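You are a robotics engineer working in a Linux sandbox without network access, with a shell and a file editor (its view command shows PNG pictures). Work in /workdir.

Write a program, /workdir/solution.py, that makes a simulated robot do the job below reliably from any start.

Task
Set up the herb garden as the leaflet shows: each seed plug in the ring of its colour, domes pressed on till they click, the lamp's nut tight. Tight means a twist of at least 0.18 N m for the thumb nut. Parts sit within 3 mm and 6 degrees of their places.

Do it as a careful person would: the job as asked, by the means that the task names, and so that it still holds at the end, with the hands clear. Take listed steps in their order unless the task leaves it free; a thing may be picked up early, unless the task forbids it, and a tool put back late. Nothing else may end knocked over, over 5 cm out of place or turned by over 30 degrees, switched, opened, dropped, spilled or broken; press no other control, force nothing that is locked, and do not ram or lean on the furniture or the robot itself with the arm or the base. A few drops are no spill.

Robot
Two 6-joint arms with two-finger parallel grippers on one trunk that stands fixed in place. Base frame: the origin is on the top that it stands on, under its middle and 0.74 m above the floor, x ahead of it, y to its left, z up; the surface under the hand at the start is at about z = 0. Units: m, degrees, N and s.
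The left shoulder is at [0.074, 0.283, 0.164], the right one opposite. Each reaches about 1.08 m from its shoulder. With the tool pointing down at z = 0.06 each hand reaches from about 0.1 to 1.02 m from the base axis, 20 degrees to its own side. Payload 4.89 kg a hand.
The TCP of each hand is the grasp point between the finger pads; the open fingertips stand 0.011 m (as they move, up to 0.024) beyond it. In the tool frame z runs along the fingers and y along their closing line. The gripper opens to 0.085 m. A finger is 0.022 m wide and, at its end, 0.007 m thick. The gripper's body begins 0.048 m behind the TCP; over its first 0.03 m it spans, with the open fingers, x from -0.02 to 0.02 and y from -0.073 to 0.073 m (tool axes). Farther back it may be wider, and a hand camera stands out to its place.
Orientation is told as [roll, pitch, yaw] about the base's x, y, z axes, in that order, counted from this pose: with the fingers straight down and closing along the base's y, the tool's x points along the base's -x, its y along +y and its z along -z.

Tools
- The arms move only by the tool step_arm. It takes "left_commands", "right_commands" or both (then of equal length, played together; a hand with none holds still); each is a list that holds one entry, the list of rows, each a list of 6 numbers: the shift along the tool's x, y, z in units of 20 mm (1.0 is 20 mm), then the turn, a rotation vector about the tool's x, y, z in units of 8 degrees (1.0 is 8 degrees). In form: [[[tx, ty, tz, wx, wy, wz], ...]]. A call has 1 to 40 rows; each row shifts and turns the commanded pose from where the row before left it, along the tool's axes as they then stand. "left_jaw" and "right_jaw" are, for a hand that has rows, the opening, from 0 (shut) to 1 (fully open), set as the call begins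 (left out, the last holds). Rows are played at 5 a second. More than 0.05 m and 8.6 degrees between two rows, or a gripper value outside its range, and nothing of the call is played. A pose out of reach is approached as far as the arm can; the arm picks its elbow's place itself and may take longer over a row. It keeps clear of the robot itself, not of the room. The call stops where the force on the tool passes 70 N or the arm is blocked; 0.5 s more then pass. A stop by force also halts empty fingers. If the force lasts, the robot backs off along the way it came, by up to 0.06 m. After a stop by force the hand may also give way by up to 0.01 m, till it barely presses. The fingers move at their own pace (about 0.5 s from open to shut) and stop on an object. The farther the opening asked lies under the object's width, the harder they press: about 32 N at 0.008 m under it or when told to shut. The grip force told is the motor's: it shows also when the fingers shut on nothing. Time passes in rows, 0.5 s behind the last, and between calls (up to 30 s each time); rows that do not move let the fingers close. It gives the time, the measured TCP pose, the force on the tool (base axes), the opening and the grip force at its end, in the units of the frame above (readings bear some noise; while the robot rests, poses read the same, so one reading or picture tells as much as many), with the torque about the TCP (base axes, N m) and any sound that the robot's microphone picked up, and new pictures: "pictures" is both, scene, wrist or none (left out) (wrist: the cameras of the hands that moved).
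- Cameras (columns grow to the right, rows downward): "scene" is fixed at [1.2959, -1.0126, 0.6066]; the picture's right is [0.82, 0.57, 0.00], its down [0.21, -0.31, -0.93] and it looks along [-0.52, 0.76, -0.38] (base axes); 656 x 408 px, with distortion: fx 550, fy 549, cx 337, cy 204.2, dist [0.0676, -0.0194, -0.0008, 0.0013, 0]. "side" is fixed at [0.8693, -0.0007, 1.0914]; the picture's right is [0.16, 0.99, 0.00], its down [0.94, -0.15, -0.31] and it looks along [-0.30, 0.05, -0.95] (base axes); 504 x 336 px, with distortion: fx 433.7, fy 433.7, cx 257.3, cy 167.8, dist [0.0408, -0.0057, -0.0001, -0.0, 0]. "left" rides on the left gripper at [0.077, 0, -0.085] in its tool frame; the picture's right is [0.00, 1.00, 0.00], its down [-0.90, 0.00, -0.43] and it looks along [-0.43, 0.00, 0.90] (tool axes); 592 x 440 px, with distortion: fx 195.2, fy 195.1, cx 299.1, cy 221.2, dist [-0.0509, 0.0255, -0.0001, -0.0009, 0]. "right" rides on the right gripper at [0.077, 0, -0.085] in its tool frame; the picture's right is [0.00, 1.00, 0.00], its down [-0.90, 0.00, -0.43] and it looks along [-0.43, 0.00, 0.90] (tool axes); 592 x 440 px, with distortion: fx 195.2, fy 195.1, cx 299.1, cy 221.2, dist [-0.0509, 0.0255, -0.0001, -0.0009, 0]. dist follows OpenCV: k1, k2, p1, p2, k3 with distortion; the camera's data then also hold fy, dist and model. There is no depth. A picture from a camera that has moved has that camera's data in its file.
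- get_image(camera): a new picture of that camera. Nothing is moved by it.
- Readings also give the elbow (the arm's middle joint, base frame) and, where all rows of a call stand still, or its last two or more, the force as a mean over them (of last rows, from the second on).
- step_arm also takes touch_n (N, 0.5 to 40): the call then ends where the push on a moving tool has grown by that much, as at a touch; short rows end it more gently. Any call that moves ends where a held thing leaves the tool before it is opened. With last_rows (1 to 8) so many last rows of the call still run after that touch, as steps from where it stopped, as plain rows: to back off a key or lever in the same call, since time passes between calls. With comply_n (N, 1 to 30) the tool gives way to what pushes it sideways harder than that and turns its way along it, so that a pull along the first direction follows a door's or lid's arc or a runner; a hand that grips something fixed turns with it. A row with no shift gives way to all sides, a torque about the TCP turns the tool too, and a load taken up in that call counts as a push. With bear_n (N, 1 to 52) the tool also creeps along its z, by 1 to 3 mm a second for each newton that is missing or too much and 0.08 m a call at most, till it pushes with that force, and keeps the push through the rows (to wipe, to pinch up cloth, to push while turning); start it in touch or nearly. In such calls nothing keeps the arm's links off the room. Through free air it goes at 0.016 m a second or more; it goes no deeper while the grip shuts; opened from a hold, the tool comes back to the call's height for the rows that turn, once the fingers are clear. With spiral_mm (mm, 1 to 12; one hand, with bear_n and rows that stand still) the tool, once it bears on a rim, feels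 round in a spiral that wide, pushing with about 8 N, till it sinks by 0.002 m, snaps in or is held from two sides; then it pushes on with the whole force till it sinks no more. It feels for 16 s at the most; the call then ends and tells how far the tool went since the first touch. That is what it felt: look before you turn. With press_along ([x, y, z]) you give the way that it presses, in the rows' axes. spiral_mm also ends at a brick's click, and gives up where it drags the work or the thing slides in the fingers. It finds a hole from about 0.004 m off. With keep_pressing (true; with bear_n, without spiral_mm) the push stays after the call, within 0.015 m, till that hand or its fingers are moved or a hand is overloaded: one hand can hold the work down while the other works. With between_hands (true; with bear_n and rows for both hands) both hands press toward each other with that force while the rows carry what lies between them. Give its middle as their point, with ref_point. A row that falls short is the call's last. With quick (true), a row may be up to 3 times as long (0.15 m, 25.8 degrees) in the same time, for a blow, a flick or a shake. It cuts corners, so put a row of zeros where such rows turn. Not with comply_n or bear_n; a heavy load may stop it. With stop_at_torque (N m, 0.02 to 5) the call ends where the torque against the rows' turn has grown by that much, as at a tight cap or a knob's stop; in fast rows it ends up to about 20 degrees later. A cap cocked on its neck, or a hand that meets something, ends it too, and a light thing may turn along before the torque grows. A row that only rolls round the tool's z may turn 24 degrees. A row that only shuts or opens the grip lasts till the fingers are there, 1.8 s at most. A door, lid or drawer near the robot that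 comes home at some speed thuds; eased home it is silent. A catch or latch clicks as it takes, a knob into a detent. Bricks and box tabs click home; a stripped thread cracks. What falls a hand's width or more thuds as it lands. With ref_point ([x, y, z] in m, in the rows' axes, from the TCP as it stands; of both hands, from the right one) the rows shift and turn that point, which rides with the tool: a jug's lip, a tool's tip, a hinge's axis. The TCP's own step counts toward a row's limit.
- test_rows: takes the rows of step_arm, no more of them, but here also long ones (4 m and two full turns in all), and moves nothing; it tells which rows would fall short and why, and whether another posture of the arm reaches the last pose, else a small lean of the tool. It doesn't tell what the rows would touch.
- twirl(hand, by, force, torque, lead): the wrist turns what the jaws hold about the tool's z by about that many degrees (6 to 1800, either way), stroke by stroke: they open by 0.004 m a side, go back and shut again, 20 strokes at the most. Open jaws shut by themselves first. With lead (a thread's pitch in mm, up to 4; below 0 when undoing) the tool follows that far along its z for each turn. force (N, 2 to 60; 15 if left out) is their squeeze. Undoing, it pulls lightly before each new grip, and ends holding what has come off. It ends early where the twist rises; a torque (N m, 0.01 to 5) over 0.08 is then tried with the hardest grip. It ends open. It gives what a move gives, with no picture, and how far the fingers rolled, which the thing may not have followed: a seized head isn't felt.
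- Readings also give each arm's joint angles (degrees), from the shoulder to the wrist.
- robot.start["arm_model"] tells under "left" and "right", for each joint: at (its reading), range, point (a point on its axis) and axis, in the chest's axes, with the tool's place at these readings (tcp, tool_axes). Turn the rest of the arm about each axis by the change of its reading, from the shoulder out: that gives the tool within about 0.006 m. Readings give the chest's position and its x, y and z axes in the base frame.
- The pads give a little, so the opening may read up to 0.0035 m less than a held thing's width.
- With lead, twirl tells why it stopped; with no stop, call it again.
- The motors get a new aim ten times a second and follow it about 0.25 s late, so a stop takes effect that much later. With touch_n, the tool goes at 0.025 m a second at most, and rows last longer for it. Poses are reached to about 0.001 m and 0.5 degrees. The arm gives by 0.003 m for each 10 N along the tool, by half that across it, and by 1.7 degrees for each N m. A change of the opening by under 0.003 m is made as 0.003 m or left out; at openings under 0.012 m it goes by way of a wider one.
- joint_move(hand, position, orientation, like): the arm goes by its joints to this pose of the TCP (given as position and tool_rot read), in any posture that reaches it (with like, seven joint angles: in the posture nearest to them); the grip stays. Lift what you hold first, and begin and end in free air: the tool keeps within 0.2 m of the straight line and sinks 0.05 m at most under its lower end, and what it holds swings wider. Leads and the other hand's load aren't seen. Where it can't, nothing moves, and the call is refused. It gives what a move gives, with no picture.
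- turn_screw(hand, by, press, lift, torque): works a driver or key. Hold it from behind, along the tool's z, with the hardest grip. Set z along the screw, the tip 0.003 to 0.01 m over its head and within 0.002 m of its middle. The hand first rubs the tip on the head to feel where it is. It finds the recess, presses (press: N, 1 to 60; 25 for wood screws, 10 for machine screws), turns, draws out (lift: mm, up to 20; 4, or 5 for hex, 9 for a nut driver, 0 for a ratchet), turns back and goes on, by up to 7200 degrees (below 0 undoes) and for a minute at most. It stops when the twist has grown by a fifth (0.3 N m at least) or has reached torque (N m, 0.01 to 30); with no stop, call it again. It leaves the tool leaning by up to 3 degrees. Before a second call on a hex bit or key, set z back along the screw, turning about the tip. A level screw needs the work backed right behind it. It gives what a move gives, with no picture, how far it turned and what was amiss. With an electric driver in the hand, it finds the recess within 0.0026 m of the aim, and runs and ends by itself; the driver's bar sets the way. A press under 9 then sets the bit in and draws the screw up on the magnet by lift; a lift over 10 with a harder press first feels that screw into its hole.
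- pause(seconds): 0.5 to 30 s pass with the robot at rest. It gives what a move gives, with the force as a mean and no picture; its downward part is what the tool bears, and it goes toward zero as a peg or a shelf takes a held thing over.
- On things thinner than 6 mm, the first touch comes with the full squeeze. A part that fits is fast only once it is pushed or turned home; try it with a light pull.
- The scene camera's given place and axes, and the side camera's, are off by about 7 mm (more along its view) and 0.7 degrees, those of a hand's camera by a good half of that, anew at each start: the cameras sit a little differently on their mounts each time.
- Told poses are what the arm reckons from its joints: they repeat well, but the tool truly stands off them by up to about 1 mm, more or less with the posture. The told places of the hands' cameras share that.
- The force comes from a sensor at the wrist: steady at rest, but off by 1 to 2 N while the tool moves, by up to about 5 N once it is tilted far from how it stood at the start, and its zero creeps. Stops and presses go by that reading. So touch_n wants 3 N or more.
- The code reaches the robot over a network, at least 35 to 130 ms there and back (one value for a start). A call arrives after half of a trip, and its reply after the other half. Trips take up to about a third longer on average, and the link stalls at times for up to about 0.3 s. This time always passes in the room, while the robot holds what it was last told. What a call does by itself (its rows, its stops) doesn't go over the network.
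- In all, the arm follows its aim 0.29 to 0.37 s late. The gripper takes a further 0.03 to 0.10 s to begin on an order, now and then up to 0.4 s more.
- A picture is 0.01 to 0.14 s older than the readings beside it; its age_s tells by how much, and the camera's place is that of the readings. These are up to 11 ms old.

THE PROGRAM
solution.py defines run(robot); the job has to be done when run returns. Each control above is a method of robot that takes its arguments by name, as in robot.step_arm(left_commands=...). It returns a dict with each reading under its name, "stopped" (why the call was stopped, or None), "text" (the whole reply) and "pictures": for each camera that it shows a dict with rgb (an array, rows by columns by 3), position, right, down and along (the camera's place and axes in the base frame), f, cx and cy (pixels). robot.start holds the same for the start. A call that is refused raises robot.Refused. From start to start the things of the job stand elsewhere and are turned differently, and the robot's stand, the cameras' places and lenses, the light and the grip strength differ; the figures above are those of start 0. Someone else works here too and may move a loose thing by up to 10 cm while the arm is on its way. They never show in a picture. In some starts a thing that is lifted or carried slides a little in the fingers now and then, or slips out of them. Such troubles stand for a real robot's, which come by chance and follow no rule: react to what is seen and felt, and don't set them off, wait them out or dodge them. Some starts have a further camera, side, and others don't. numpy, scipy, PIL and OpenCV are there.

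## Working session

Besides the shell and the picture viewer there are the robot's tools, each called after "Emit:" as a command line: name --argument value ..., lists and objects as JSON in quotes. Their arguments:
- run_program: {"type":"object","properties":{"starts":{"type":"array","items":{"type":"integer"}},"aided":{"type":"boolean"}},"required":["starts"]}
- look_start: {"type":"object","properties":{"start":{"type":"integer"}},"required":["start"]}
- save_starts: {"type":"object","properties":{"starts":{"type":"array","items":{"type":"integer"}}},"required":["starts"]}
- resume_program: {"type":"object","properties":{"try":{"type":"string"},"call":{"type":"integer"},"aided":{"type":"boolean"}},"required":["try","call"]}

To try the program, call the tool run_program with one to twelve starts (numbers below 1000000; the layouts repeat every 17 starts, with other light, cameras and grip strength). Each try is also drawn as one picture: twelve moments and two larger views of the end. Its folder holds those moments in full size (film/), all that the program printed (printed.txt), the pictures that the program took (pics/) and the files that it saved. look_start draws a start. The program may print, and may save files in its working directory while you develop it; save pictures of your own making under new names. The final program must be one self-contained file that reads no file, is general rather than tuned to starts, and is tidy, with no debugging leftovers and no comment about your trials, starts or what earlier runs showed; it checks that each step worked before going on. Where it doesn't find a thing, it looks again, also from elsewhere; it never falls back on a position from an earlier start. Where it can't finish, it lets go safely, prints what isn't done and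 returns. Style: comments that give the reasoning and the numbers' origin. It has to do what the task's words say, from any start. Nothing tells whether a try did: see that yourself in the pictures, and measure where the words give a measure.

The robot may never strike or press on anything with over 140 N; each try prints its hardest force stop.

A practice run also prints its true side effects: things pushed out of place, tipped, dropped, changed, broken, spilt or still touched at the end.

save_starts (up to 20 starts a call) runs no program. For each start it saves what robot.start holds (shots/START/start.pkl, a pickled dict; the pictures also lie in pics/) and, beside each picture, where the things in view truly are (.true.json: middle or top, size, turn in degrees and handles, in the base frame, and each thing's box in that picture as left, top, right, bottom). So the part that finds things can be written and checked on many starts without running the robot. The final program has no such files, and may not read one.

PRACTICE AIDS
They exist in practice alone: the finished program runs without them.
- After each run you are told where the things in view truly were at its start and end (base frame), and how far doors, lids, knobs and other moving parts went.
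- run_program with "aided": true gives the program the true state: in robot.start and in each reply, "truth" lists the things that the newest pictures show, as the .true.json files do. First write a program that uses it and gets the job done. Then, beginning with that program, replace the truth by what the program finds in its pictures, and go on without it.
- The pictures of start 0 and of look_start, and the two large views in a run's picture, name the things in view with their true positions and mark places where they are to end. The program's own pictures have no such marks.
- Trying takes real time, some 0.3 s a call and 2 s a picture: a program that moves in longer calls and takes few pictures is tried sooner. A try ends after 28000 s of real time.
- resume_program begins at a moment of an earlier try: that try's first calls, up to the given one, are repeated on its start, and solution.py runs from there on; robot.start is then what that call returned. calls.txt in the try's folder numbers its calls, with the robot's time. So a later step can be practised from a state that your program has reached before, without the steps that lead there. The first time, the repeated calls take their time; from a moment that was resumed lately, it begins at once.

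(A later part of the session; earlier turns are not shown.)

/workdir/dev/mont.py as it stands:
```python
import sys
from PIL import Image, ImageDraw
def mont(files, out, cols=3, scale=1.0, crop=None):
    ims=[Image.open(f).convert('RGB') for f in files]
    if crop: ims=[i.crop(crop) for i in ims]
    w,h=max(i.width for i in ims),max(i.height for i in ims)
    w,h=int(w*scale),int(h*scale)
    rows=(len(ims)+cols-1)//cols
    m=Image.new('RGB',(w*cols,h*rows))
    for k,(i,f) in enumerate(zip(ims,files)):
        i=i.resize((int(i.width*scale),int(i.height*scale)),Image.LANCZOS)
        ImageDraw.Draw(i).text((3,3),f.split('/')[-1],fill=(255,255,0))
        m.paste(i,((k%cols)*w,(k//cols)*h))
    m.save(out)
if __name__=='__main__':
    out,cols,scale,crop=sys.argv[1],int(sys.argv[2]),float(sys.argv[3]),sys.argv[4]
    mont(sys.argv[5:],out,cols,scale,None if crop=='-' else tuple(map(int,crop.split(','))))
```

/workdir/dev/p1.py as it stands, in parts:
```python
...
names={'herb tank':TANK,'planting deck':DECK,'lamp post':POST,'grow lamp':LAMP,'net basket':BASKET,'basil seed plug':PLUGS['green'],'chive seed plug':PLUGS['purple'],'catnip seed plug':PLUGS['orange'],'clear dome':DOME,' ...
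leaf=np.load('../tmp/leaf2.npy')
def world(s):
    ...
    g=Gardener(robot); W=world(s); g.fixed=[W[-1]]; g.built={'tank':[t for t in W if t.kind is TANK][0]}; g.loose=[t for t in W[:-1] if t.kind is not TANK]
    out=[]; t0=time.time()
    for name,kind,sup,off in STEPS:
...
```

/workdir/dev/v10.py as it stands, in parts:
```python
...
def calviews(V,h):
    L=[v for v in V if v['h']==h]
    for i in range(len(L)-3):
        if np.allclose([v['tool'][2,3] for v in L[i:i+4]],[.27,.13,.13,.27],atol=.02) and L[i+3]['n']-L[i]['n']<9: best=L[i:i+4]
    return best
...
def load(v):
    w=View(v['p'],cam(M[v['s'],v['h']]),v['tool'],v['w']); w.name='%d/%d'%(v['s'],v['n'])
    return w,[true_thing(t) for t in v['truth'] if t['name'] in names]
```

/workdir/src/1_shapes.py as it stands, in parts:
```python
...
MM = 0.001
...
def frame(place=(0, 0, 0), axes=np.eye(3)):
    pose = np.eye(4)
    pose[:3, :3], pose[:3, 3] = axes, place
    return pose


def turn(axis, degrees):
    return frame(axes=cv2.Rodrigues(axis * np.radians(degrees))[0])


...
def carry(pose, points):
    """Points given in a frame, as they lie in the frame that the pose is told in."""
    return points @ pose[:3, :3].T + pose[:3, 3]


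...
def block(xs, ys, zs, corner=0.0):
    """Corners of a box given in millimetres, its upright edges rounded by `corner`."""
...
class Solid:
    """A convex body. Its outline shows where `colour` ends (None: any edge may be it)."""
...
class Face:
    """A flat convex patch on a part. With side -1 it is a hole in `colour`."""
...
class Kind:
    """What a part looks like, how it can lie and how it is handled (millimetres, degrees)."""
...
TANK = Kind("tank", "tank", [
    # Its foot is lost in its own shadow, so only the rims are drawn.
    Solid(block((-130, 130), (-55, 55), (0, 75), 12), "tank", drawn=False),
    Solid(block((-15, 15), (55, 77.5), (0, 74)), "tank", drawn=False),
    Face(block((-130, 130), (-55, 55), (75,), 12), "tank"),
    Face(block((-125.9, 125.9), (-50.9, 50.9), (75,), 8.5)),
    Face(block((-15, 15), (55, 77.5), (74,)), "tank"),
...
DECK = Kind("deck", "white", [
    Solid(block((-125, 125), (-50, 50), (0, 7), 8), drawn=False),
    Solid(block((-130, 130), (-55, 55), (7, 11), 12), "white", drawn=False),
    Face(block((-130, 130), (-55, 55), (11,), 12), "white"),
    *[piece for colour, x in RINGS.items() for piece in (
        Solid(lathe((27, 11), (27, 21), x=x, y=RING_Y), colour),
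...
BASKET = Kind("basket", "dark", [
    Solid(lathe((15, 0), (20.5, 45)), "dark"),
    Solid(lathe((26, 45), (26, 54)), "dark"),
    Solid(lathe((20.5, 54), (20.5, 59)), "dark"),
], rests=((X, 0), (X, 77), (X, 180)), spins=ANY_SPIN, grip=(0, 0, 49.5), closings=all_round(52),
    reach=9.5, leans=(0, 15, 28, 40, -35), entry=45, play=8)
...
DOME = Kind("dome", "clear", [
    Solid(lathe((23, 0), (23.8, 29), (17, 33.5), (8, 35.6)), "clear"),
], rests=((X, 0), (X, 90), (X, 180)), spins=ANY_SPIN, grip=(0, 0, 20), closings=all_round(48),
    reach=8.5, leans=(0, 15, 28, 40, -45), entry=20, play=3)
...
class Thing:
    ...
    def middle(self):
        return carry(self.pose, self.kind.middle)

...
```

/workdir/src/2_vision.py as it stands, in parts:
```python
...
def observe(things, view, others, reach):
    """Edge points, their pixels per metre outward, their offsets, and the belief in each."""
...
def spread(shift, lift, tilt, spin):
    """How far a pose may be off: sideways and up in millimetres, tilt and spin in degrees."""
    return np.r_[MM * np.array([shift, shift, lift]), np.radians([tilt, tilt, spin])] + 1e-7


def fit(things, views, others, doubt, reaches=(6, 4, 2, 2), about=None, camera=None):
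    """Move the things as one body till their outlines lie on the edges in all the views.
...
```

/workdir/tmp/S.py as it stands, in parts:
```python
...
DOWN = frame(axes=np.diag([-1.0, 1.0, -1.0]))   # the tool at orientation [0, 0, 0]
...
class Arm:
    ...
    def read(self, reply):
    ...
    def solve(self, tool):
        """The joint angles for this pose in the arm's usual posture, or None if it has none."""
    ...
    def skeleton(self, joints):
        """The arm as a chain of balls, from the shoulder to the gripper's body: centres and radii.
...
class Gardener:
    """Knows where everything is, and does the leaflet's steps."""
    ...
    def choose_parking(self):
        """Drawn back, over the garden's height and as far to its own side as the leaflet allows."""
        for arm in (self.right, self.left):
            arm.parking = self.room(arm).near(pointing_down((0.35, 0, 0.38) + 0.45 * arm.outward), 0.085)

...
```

```bash
cd /workdir/dev && cat > s3.py <<'E'
from v10 import *
W=[]
for V in data:
    for h in('right','left'):
        for v in calviews(V,h)[1:3]:
            w,T=load(v); W.append((w,[t for t in T if t.kind is TANK][0]))
for ro,ri in((12,8.5),(14,10),(16,12),(18,14)):
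    K=Kind('tank','tank',[Solid(block((-130,130),(-55,55),(0,75),ro),'tank',drawn=False),TANK.pieces[1],Face(block((-130,130),(-55,55),(75,),ro),'tank'),Face(block((-125.9,125.9),(-50.9,50.9),(75,),ri)),*TANK.pieces[4:]])
    co,ci=[],[]
    for w,t in W:
        t=Thing(K,t.pose); fit([t],[w],[],spread(3,0,0,1),(3,2,2)); P,pull,off,b=observe([t],w,[],3); L=carry(np.linalg.inv(t.pose),P)*1000; mm=off/np.linalg.norm(pull,axis=1)*1000
        corner=(abs(L[:,0])>119)&(abs(L[:,1])>44)&(abs(abs(L[:,0])-abs(L[:,1])-75)<5)&(b==1); outer=np.array([min(np.linalg.norm(K.pieces[2].points*1000-l,axis=1))<min(np.linalg.norm(K.pieces[3].points*1000-l,axis=1)) for l in L])
        co+=list(mm[corner&outer]); ci+=list(mm[corner&~outer])
    print(ro,ri,np.median(co).round(2),np.median(ci).round(2))
E
python3 s3.py
python3 - <<'E'
import pickle,numpy as np
L={0:(.226,-.102,96)}
for s in range(1,13):
    st,log=pickle.load(open(f'../runs/010_start{s}/record.pkl','rb'))
    t=[t for n,a,r,_ in log for t in r.get('truth',[]) or [] if 'leaflet' in t['name']][0]; L[s]=(*t['centre'][:2],t['yaw'])
old=np.load('../tmp/leaf2.npy')
for s in range(17):
    x,y,a=old[s]; print(s,L.get(s),np.round([x-.0225*np.sin(np.radians(a)),y+.0225*np.cos(np.radians(a)),a],3))
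    if s not in L: L[s]=(x-.0225*np.sin(np.radians(a)),y+.0225*np.cos(np.radians(a)),a)
pickle.dump(L,open('../tmp/leaf3.pkl','wb'))
E
```

```text
12 8.5 -1.13 -0.84
14 10 -0.47 -0.4
16 12 0.15 0.25
18 14 0.8 0.89
0 (0.226, -0.102, 96) [ 0.228 -0.105 97.   ]
1 (0.218, 0.011, 98.0) [2.19e-01 1.70e-02 9.60e+01]
2 (0.209, 0.027, 88.0) [1.99e-01 2.70e-02 9.20e+01]
3 (0.221, -0.138, 82.0) [ 0.185 -0.127 80.   ]
4 (0.244, -0.01, 99.0) [ 2.44e-01 -2.30e-02  1.02e+02]
5 (0.209, -0.146, 96.0) [ 0.205 -0.142 96.   ]
6 (0.22, -0.008, 89.0) [ 1.93e-01 -1.30e-02  8.80e+01]
7 (0.208, -0.029, 89.0) [ 2.12e-01 -3.20e-02  8.90e+01]
8 (0.23, 0.006, 81.0) [2.26e-01 5.00e-03 8.00e+01]
9 (0.22, 0.042, 87.0) [2.23e-01 3.70e-02 8.70e+01]
10 (0.199, -0.097, 97.0) [ 2.01e-01 -9.20e-02  9.70e+01]
11 (0.203, -0.074, 101.0) [ 2.0e-01 -7.2e-02  1.0e+02]
12 (0.16, -0.067, 89.0) [ 1.69e-01 -7.10e-02  8.90e+01]
13 None [ 1.67e-01 -2.00e-02  9.10e+01]
14 None [ 1.93e-01 -5.00e-03  8.20e+01]
15 None [ 0.213 -0.116 97.   ]
16 None [ 2.18e-01 -3.60e-02  9.80e+01]
```

```bash
cd /workdir && python3 - <<'E'
p='src/1_shapes.py'; s=open(p).read()
s=s.replace("Solid(block((-130, 130), (-55, 55), (0, 75), 12), \"tank\"","Solid(block((-130, 130), (-55, 55), (0, 75), 15.5), \"tank\"")
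s=s.replace("Face(block((-130, 130), (-55, 55), (75,), 12), \"tank\")","Face(block((-130, 130), (-55, 55), (75,), 15.5), \"tank\")")
s=s.replace("(75,), 8.5))","(75,), 11.4))")
open(p,'w').write(s)
p='dev/p1.py'; s=open(p).read()
s=s.replace("leaf=np.load('../tmp/leaf2.npy')","leaf=pickle.load(open('../tmp/leaf3.pkl','rb'))").replace("-.074","-.0965")
s=s.replace("out=[]; t0=time.time()","t0=time.time(); g.choose_parking(); out=['park %s'%[a.parking[:3,3].round(2).tolist() for a in(g.right,g.left)]]")
open(p,'w').write(s)
E
cd dev; (python3 p1.py 0,1,2,3,4,5,6,7,8 > ../tmp/p1a.txt &  python3 p1.py 9,10,11,12,13,14,15,16 > ../tmp/p1b.txt; wait); cat ../tmp/p1a.txt ../tmp/p1b.txt
```

```text
0 tank yaw 7 48.9s park [[0.35, -0.42, 0.38], [0.35, 0.45, 0.38]] | deck:r c1.6 tilt0 j6 -4>106 L63/96 cam0 | asket:r c1.5 tilt0 j6 0>3 L27/108 | asket:r c1.6 tilt0 j6 -3>1 L48/97 | asket:r c2.0 tilt0 j6 -7>0 L66/70 |  plug:l c1.5 tilt0 j6 9>3 L102/115 |  plug:l c2.0 tilt0 j6 7>-1 L107/111 |  plug:l c1.7 tilt0 j6 0>-6 L116/111 |  dome:r c1.5 tilt0 j6 6>3 L37/103 |  dome:r c1.7 tilt0 j6 -3>1 L24/102 |  dome:r c2.9 tilt0 j6 2>0 L8/75 | post:l c6.0 tilt36 j6 62>-58 L78/142 cam0 | lamp:l c1.2 tilt0 j6 -3>-48 L107/87 cam0 | b nut:l c0.3 tilt0 j6 -12>-20 L93/104
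1 tank yaw 166 43.2s park [[0.35, -0.45, 0.38], [0.35, 0.35, 0.38]] | deck:r c0.9 tilt0 j6 -12>-40 L46/110 cam15 | asket:r c1.3 tilt0 j6 -6>0 L60/84 | asket:r c1.6 tilt0 j6 -1>4 L39/103 | asket:r c1.6 tilt0 j6 4>9 L77/103 |  plug:l c3.2 tilt0 j6 6>5 L27/17 |  plug:l c2.7 tilt0 j6 3>8 L27/53 |  plug:l c2.3 tilt0 j6 -2>-3 L28/84 |  dome:r c0.7 tilt0 j6 -3>0 L58/89 |  dome:r c1.0 tilt0 j6 2>4 L47/102 |  dome:r c1.1 tilt0 j6 5>9 L61/102 | post:l c8.8 tilt36 j6 78>-72 L19/37 cam179 | lamp:l c2.0 tilt0 j6 13>115 L58/64 cam0 | b nut:l c1.4 tilt0 j6 14>27 L23/60
2 tank yaw -33 58.3s park [[0.35, -0.45, 0.38], [0.35, 0.38, 0.38]] | deck:r c2.4 tilt0 j6 -21>146 L21/109 cam0 | asket:r c1.4 tilt0 j6 -1>5 L29/108 | asket:r c1.7 tilt0 j6 11>11 L54/103 | asket:r c2.7 tilt0 j6 1>4 L18/87 |  plug:l c1.9 tilt0 j6 2>8 L42/115 |  plug:l c2.4 tilt0 j6 1>7 L57/96 |  plug:l c2.1 tilt0 j6 -5>-8 L51/66 |  dome:r c0.7 tilt0 j6 1>5 L33/104 |  dome:r c1.1 tilt0 j6 -3>-3 L56/102 |  dome:r c2.1 tilt0 j6 6>4 L19/92 | post:l c7.9 tilt36 j6 70>-118 L18/44 cam0 | lamp:l c1.8 tilt0 j6 8>-85 L69/87 cam0 | b nut:l c1.3 tilt0 j6 -4>2 L23/104
3 tank yaw 90 28.7s park [[0.35, -0.35, 0.38], [0.35, 0.45, 0.38]] | deck:r c5.8 tilt22 j6 -100>-59 L8/58 cam90 | asket:r c4.1 tilt28 j6 -99>-37 L28/36 | asket:r c6.3 tilt35 j6 69>39 L6/55 | orange basket NONE |  plug:l c1.8 tilt0 j6 3>-1 L107/115 |  plug:l c2.4 tilt0 j6 1>-6 L107/111 |  plug:l c2.1 tilt0 j6 -5>3 L168/111 |  dome:l c6.1 tilt28 j6 -161>-81 L30/41 | purple dome NONE | orange dome NONE | post:l c8.1 tilt36 j6 73>-159 L78/70 cam179 | lamp:l c1.5 tilt0 j6 9>40 L155/87 cam0 | b nut:l c0.6 tilt0 j6 11>12 L156/104
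4 tank yaw -158 48.4s park [[0.35, -0.45, 0.38], [0.35, 0.45, 0.38]] | deck:r c1.1 tilt0 j6 3>-77 L73/123 cam15 | asket:r c1.3 tilt0 j6 6>-1 L73/102 | asket:r c1.6 tilt0 j6 -4>-2 L54/103 | asket:r c1.6 tilt0 j6 1>-2 L85/103 |  plug:l c1.8 tilt0 j6 0>-5 L56/52 |  plug:l c2.3 tilt0 j6 -1>0 L57/78 |  plug:l c2.0 tilt0 j6 6>5 L57/102 |  dome:r c0.7 tilt0 j6 -7>-1 L58/103 |  dome:r c1.0 tilt0 j6 1>-2 L62/102 |  dome:r c1.1 tilt0 j6 -1>-2 L58/102 | post:l c7.4 tilt36 j6 70>-24 L35/71 cam179 | lamp:l c2.0 tilt0 j6 5>150 L82/79 cam0 | b nut:l c0.5 tilt0 j6 -6>1 L52/66
5 tank yaw 7 35.0s park [[0.35, -0.38, 0.38], [0.35, 0.45, 0.38]] | deck:r c3.7 tilt22 j6 -100>7 L31/41 cam90 | asket:r c2.2 tilt0 j6 -8>-4 L23/93 | asket:r c4.1 tilt35 j6 69>46 L28/71 | orange basket NONE |  plug:l c1.8 tilt0 j6 2>7 L107/115 |  plug:l c2.3 tilt0 j6 15>2 L107/111 |  plug:l c2.0 tilt0 j6 -6>-1 L154/111 |  dome:r c3.8 tilt15 j6 -106>-29 L14/93 |  dome:l c8.3 tilt40 j6 124>75 L19/84 | orange dome NONE | post:l c6.3 tilt36 j6 72>-48 L77/160 cam0 | lamp:l c1.5 tilt0 j6 8>-44 L152/87 cam0 | b nut:l c0.6 tilt0 j6 -4>-16 L131/104
6 tank yaw -152 52.4s park [[0.35, -0.38, 0.38], [0.35, 0.45, 0.38]] | deck:r c1.2 tilt0 j6 1>-78 L33/84 cam15 | asket:r c1.4 tilt0 j6 4>-2 L39/59 | asket:r c1.8 tilt0 j6 0>-3 L49/85 | asket:r c2.6 tilt15 j6 -58>-42 L31/94 |  plug:l c1.6 tilt0 j6 0>-3 L54/71 |  plug:l c2.2 tilt0 j6 -1>2 L60/95 |  plug:l c1.9 tilt0 j6 -8>-5 L58/111 |  dome:r c0.9 tilt0 j6 5>-2 L30/64 |  dome:r c1.2 tilt0 j6 0>-3 L31/90 |  dome:r c1.6 tilt0 j6 -3>-3 L22/102 | post:l c7.3 tilt36 j6 68>-22 L34/82 cam179 | lamp:l c1.9 tilt0 j6 4>154 L84/87 cam0 | b nut:l c0.4 tilt0 j6 7>5 L47/90
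7 tank yaw 16 42.2s park [[0.35, -0.35, 0.38], [0.35, 0.45, 0.38]] | deck:r c2.9 tilt0 j6 -12>93 L13/53 cam0 | asket:r c2.3 tilt0 j6 1>4 L23/77 | asket:r c2.8 tilt0 j6 5>3 L15/54 | asket:r c4.8 tilt15 j6 -102>-128 L13/44 |  plug:l c1.9 tilt0 j6 1>-2 L66/101 |  plug:l c2.5 tilt0 j6 0>7 L67/74 |  plug:l c2.2 tilt0 j6 8>2 L67/46 |  dome:r c2.9 tilt0 j6 7>4 L8/82 |  dome:r c3.2 tilt0 j6 1>3 L8/59 |  dome:r c4.1 tilt15 j6 -41>-65 L12/33 | post:l c6.5 tilt36 j6 71>-42 L52/82 cam0 | lamp:l c1.6 tilt0 j6 6>-39 L97/87 cam0 | b nut:l c0.8 tilt0 j6 -4>-11 L58/104
8 tank yaw -172 51.7s park [[0.35, -0.38, 0.38], [0.35, 0.45, 0.38]] | deck:r c2.5 tilt12 j6 -50>-119 L29/82 cam45 | asket:r c1.6 tilt0 j6 1>-4 L46/49 | asket:r c2.2 tilt0 j6 5>-3 L20/72 | asket:r c3.9 tilt28 j6 -79>-22 L29/73 |  plug:l c1.9 tilt0 j6 -6>-4 L73/68 |  plug:l c2.4 tilt0 j6 6>0 L74/104 |  plug:l c2.1 tilt0 j6 0>4 L75/111 |  dome:r c1.0 tilt0 j6 1>-4 L45/53 |  dome:r c1.3 tilt0 j6 -8>-3 L23/76 |  dome:r c3.0 tilt28 j6 -62>-22 L29/77 | post:l c7.6 tilt36 j6 81>-41 L58/86 cam179 | lamp:l c2.1 tilt0 j6 16>136 L85/87 cam0 | b nut:l c0.7 tilt0 j6 -12>-12 L58/99
9 tank yaw 158 47.5s park [[0.35, -0.45, 0.38], [0.35, 0.4, 0.38]] | deck:r c1.2 tilt0 j6 -1>-40 L68/109 cam0 | asket:r c1.3 tilt0 j6 3>0 L47/87 | asket:r c1.6 tilt0 j6 -1>4 L69/103 | asket:r c2.0 tilt0 j6 9>11 L87/103 |  plug:l c1.9 tilt0 j6 -7>-5 L27/65 |  plug:l c2.1 tilt0 j6 -9>-3 L46/95 |  plug:l c1.8 tilt0 j6 0>-2 L38/111 |  dome:r c0.7 tilt0 j6 4>0 L49/92 |  dome:r c1.1 tilt0 j6 0>4 L70/102 |  dome:r c1.4 tilt0 j6 -6>-3 L71/102 | post:l c8.3 tilt36 j6 59>136 L9/88 cam0 | lamp:l c1.6 tilt0 j6 -6>103 L60/87 cam0 | b nut:l c2.5 tilt0 j6 0>16 L9/104
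10 tank yaw -12 30.3s park [[0.35, -0.38, 0.38], [0.35, 0.45, 0.38]] | deck:r c3.0 tilt0 j6 -13>117 L13/59 cam0 | asket:r c2.3 tilt0 j6 0>1 L22/87 | asket:r c3.9 tilt15 j6 -108>-101 L18/75 | asket:r c6.6 tilt35 j6 67>43 L6/60 |  plug:l c1.8 tilt0 j6 1>0 L100/115 |  plug:l c2.4 tilt0 j6 0>-2 L107/95 |  plug:l c2.1 tilt0 j6 -6>-5 L116/62 |  dome:r c4.2 tilt15 j6 -113>-11 L11/79 | purple dome NONE | orange dome NONE | post:l c6.6 tilt36 j6 71>-81 L74/118 cam0 | lamp:l c1.7 tilt0 j6 7>-64 L113/87 cam0 | b nut:l c0.7 tilt0 j6 10>22 L88/104
11 tank yaw -154 35.5s park [[0.35, -0.4, 0.38], [0.35, 0.45, 0.38]] | deck:r c1.1 tilt0 j6 -2>-83 L29/85 cam15 | asket:r c1.6 tilt0 j6 -3>-6 L41/63 | asket:r c2.0 tilt0 j6 1>7 L22/86 | asket:r c4.6 tilt15 j6 -107>-47 L14/94 |  plug:l c1.7 tilt0 j6 -5>0 L72/78 |  plug:l c2.2 tilt0 j6 6>4 L100/91 |  plug:l c2.0 tilt0 j6 0>-4 L87/105 |  dome:r c2.3 tilt0 j6 -2>-6 L17/68 |  dome:r c3.5 tilt15 j6 -111>-46 L14/88 | orange dome NONE | post:l c7.4 tilt36 j6 80>-19 L49/86 cam179 | lamp:l c2.1 tilt0 j6 18>155 L93/87 cam0 | b nut:l c0.5 tilt0 j6 2>6 L59/73
12 tank yaw 12 25.3s park [[0.35, -0.3, 0.38], [0.35, 0.45, 0.38]] | deck:l c5.3 tilt0 j6 55>-38 L18/90 cam0 | asket:l c4.8 tilt0 j6 0>-2 L22/108 | asket:l c6.8 tilt35 j6 4>6 L32/77 | orange basket NONE |  plug:l c1.7 tilt0 j6 -8>-2 L61/115 |  plug:l c2.2 tilt0 j6 5>6 L84/95 |  plug:l c1.9 tilt0 j6 0>1 L78/73 |  dome:l c6.3 tilt28 j6 161>9 L25/62 | purple dome NONE | orange dome NONE | post:l c6.3 tilt36 j6 75>-46 L38/98 cam0 | lamp:l c1.6 tilt0 j6 15>-40 L83/87 cam0 | b nut:l c0.5 tilt0 j6 0>-12 L48/104
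13 tank yaw -36 34.1s park [[0.35, -0.3, 0.38], [0.35, 0.32, 0.38]] | deck:r c4.8 tilt12 j6 -54>101 L9/39 cam45 | asket:r c3.1 tilt0 j6 -1>-5 L16/68 | asket:r c4.5 tilt15 j6 -94>-66 L12/51 | asket:r c6.0 tilt28 j6 -67>-66 L5/29 |  plug:l c1.9 tilt0 j6 0>0 L25/91 |  plug:l c2.1 tilt0 j6 0>0 L47/65 |  plug:l c1.8 tilt0 j6 -7>0 L45/35 |  dome:r c4.1 tilt15 j6 -9>21 L6/53 |  dome:r c4.7 tilt15 j6 -99>-66 L8/55 |  dome:r c5.0 tilt28 j6 -51>-66 L7/33 | post NONE | lamp:l c1.6 tilt0 j6 5>-93 L40/75 cam0 | b nut:l c2.5 tilt0 j6 -7>-5 L8/73
14 tank yaw -47 43.9s park [[0.35, -0.3, 0.38], [0.35, 0.42, 0.38]] | deck:r c3.0 tilt12 j6 -42>115 L29/41 cam45 | asket:r c2.0 tilt0 j6 7>6 L30/56 | asket:r c3.0 tilt15 j6 -85>-54 L29/37 | asket:r c3.9 tilt28 j6 -89>-85 L26/35 |  plug:l c1.5 tilt0 j6 -4>-4 L47/108 |  plug:l c2.1 tilt0 j6 9>-1 L56/85 |  plug:l c1.7 tilt0 j6 2>0 L51/56 |  dome:r c2.3 tilt0 j6 -2>-8 L18/60 |  dome:r c2.3 tilt0 j6 6>14 L21/46 |  dome:r c3.4 tilt28 j6 -72>-69 L25/31 | post:l c7.7 tilt36 j6 62>83 L22/86 cam179 | lamp:l c1.6 tilt0 j6 -1>-109 L71/87 cam0 | b nut:l c0.4 tilt0 j6 -11>-21 L40/87
15 tank yaw 88 53.2s park [[0.35, -0.4, 0.38], [0.35, 0.45, 0.38]] | deck:r c1.2 tilt0 j6 -10>30 L44/83 cam0 | asket:r c1.6 tilt0 j6 6>8 L32/83 | asket:r c2.0 tilt0 j6 -13>-14 L51/84 | asket:r c3.2 tilt0 j6 -3>-8 L11/79 |  plug:l c1.4 tilt0 j6 4>4 L100/115 |  plug:l c1.9 tilt0 j6 3>-1 L107/111 |  plug:l c1.6 tilt0 j6 -3>-8 L111/111 |  dome:r c2.0 tilt0 j6 1>-6 L24/87 |  dome:r c3.1 tilt0 j6 7>0 L10/88 |  dome:r c4.8 tilt28 j6 -112>-87 L10/100 | post:l c7.5 tilt36 j6 55>-165 L78/86 cam179 | lamp:l c1.0 tilt0 j6 -10>30 L101/87 cam0 | b nut:l c0.2 tilt0 j6 -2>1 L94/104
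16 tank yaw 8 46.9s park [[0.35, -0.42, 0.38], [0.35, 0.45, 0.38]] | deck:r c1.3 tilt0 j6 -18>105 L43/99 cam0 | asket:r c1.3 tilt0 j6 0>2 L40/108 | asket:r c1.7 tilt0 j6 -3>0 L59/100 | asket:r c1.8 tilt0 j6 4>-1 L27/72 |  plug:l c1.7 tilt0 j6 0>3 L67/112 |  plug:l c2.2 tilt0 j6 -1>-1 L72/84 |  plug:l c2.0 tilt0 j6 -8>-5 L72/57 |  dome:r c1.1 tilt0 j6 -2>2 L35/104 |  dome:r c1.2 tilt0 j6 2>0 L25/102 |  dome:r c2.0 tilt0 j6 -6>-1 L19/76 | post:l c6.3 tilt36 j6 68>-58 L29/83 cam0 | lamp:l c1.5 tilt0 j6 4>-48 L81/87 cam0 | b nut:l c0.6 tilt0 j6 -7>-20 L50/104
```

```bash
cd /workdir/dev && cat > p3.py <<'E'
from p1 import *
for s in (3,5,10,11,12,13,7):
    robot=types.SimpleNamespace(start=pickle.load(open(f'../shots/{s}/start.pkl','rb'))); g=Gardener(robot); W=world(s); P=W[-1].points
    for kind in (BASKET,DOME,DECK):
        part=min([t for t in W if t.kind is kind],key=lambda t:t.middle[1]); out=[]
        for lean in (0,15,28,40,50,60,68):
            best=(-1,)
            for d in range(-180,180,10):
                tool=frame(carry(part.pose,MM*np.array(kind.grip)))@turn(Z,d)@DOWN@turn(Y,lean); j=g.right.solve(tool)
                if j is None: continue
                c,r=g.right.skeleton(j); D=(cdist(c,P).min(1)-r); best=max(best,(D.min(),d,D[r>.06].min(),D[r<.06].min()))
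                if lean==0 and j is not None: break
            out.append('%d: %.0f@%d(h%.0f u%.0f)'%(lean,best[0]*1000,best[1],best[2]*1000,best[3]*1000) if len(best)>1 else '-')
        print(s,kind.name,' | '.join(out))
E
python3 p3.py
```

```text
3 basket 0: -41@-180(h-15 u-41) | 15: -35@90(h5 u-35) | 28: -30@90(h21 u-30) | 40: -27@90(h36 u-27) | 50: -26@80(h44 u-26) | 60: -27@80(h50 u-27) | 68: -32@80(h54 u-32)
3 dome 0: -36@-180(h-4 u-36) | 15: -36@170(h-9 u-36) | 28: -38@-40(h-12 u-38) | 40: -36@-10(h4 u-36) | 50: -37@50(h40 u-37) | 60: -36@-70(h-36 u-36) | 68: -35@-10(h7 u-35)
3 deck 0: -25@-180(h-2 u-25) | 15: -6@90(h25 u-6) | 28: 3@90(h46 u3) | 40: 8@90(h60 u8) | 50: 8@90(h68 u8) | 60: 5@90(h75 u5) | 68: 3@90(h79 u3)
5 basket 0: -22@-180(h-2 u-22) | 15: -12@90(h15 u-12) | 28: -5@90(h31 u-5) | 40: -4@90(h45 u-4) | 50: -6@80(h55 u-6) | 60: -10@80(h63 u-10) | 68: -14@80(h67 u-14)
5 dome 0: -33@-180(h8 u-33) | 15: -27@100(h22 u-27) | 28: -22@100(h35 u-22) | 40: -23@90(h49 u-23) | 50: -27@90(h58 u-27) | 60: -30@80(h65 u-30) | 68: -35@80(h69 u-35)
5 deck 0: 2@-180(h9 u2) | 15: 17@90(h34 u17) | 28: 26@90(h57 u26) | 40: 29@90(h75 u29) | 50: 28@90(h88 u28) | 60: 24@90(h96 u24) | 68: 20@90(h100 u20)
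10 basket 0: -18@-180(h-0 u-18) | 15: -8@90(h19 u-8) | 28: -2@90(h34 u-2) | 40: 1@90(h49 u1) | 50: -2@80(h59 u-2) | 60: -6@80(h67 u-6) | 68: -9@80(h71 u-9)
10 dome 0: -34@-180(h8 u-34) | 15: -25@100(h22 u-25) | 28: -21@100(h36 u-21) | 40: -23@90(h50 u-23) | 50: -21@-70(h-19 u-21) | 60: -20@-60(h-16 u-20) | 68: -18@-60(h-17 u-18)
10 deck 0: 9@-180(h20 u9) | 15: 24@90(h46 u24) | 28: 33@90(h68 u33) | 40: 36@90(h85 u36) | 50: 36@90(h95 u36) | 60: 32@90(h102 u32) | 68: 27@90(h106 u27)
11 basket 0: 1@-180(h16 u1) | 15: 10@90(h32 u10) | 28: 17@90(h48 u17) | 40: 17@90(h61 u17) | 50: 14@80(h71 u14) | 60: 10@80(h78 u10) | 68: 5@80(h83 u5)
11 dome 0: -11@-180(h23 u-11) | 15: -6@110(h35 u-6) | 28: -4@100(h50 u-4) | 40: -1@-70(h1 u-1) | 50: 2@-60(h2 u2) | 60: 3@-50(h6 u3) | 68: 5@-50(h5 u8)
11 deck 0: 26@-180(h30 u26) | 15: 40@90(h56 u40) | 28: 49@90(h77 u49) | 40: 50@90(h95 u50) | 50: 48@80(h104 u48) | 60: 45@90(h116 u45) | 68: 40@90(h120 u40)
12 basket 0: -40@-180(h-40 u-33) | 15: -33@0(h-32 u-33) | 28: -31@0(h-28 u-31) | 40: -31@150(h-28 u-31) | 50: -21@-140(h-21 u9) | 60: -6@-150(h-6 u19) | 68: 1@-140(h1 u25)
12 dome 0: -32@-180(h-32 u-31) | 15: -31@10(h-25 u-31) | 28: -31@-10(h-28 u-31) | 40: -30@-10(h-27 u-30) | 50: -27@-10(h-26 u-27) | 60: -27@-10(h-26 u-27) | 68: -28@-10(h-25 u-28)
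12 deck 0: -31@-180(h-15 u-31) | 15: -13@100(h17 u-13) | 28: -0@100(h35 u-0) | 40: 5@100(h50 u5) | 50: 6@100(h61 u6) | 60: 5@100(h68 u5) | 68: 10@-120(h10 u32)
13 basket 0: -28@-180(h-28 u14) | 15: -11@80(h-11 u8) | 28: 6@90(h8 u6) | 40: 6@40(h9 u6) | 50: 10@-140(h10 u53) | 60: 25@-150(h25 u63) | 68: 35@-150(h35 u70)
13 dome 0: -22@-180(h-22 u15) | 15: -4@80(h-4 u10) | 28: 7@50(h7 u8) | 40: 7@30(h7 u9) | 50: 8@30(h12 u8) | 60: 8@20(h8 u9) | 68: 9@20(h10 u9)
13 deck 0: -13@-180(h-13 u8) | 15: 15@90(h18 u15) | 28: 23@100(h43 u23) | 40: 25@100(h62 u25) | 50: 25@90(h72 u25) | 60: 40@-120(h40 u73) | 68: 50@-120(h50 u80)
7 basket 0: -8@-180(h-8 u15) | 15: 12@70(h12 u12) | 28: 12@120(h18 u12) | 40: 14@10(h15 u14) | 50: 13@10(h18 u13) | 60: 13@10(h20 u13) | 68: 14@10(h21 u14)
7 dome 0: -1@-180(h-1 u18) | 15: 13@40(h14 u13) | 28: 14@10(h14 u15) | 40: 14@10(h18 u14) | 50: 15@0(h15 u18) | 60: 16@0(h16 u18) | 68: 17@0(h17 u19)
7 deck 0: 13@-180(h13 u17) | 15: 26@90(h40 u26) | 28: 32@90(h63 u32) | 40: 34@90(h79 u34) | 50: 32@90(h89 u32) | 60: 28@90(h97 u28) | 68: 24@-130(h24 u67)
```

```bash
cd /workdir && python3 dev/mont.py tmp/a.png 3 1 - runs/010_start3/pics/004_right.png runs/010_start9/pics/004_right.png runs/010_start5/pics/004_right.png shots/3/pics/000_scene.png shots/9/pics/000_scene.png shots/13/pics/000_scene.png shots/3/pics/000_side.png shots/9/pics/000_side.png shots/13/pics/000_side.png
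```

```text
(no output)
```

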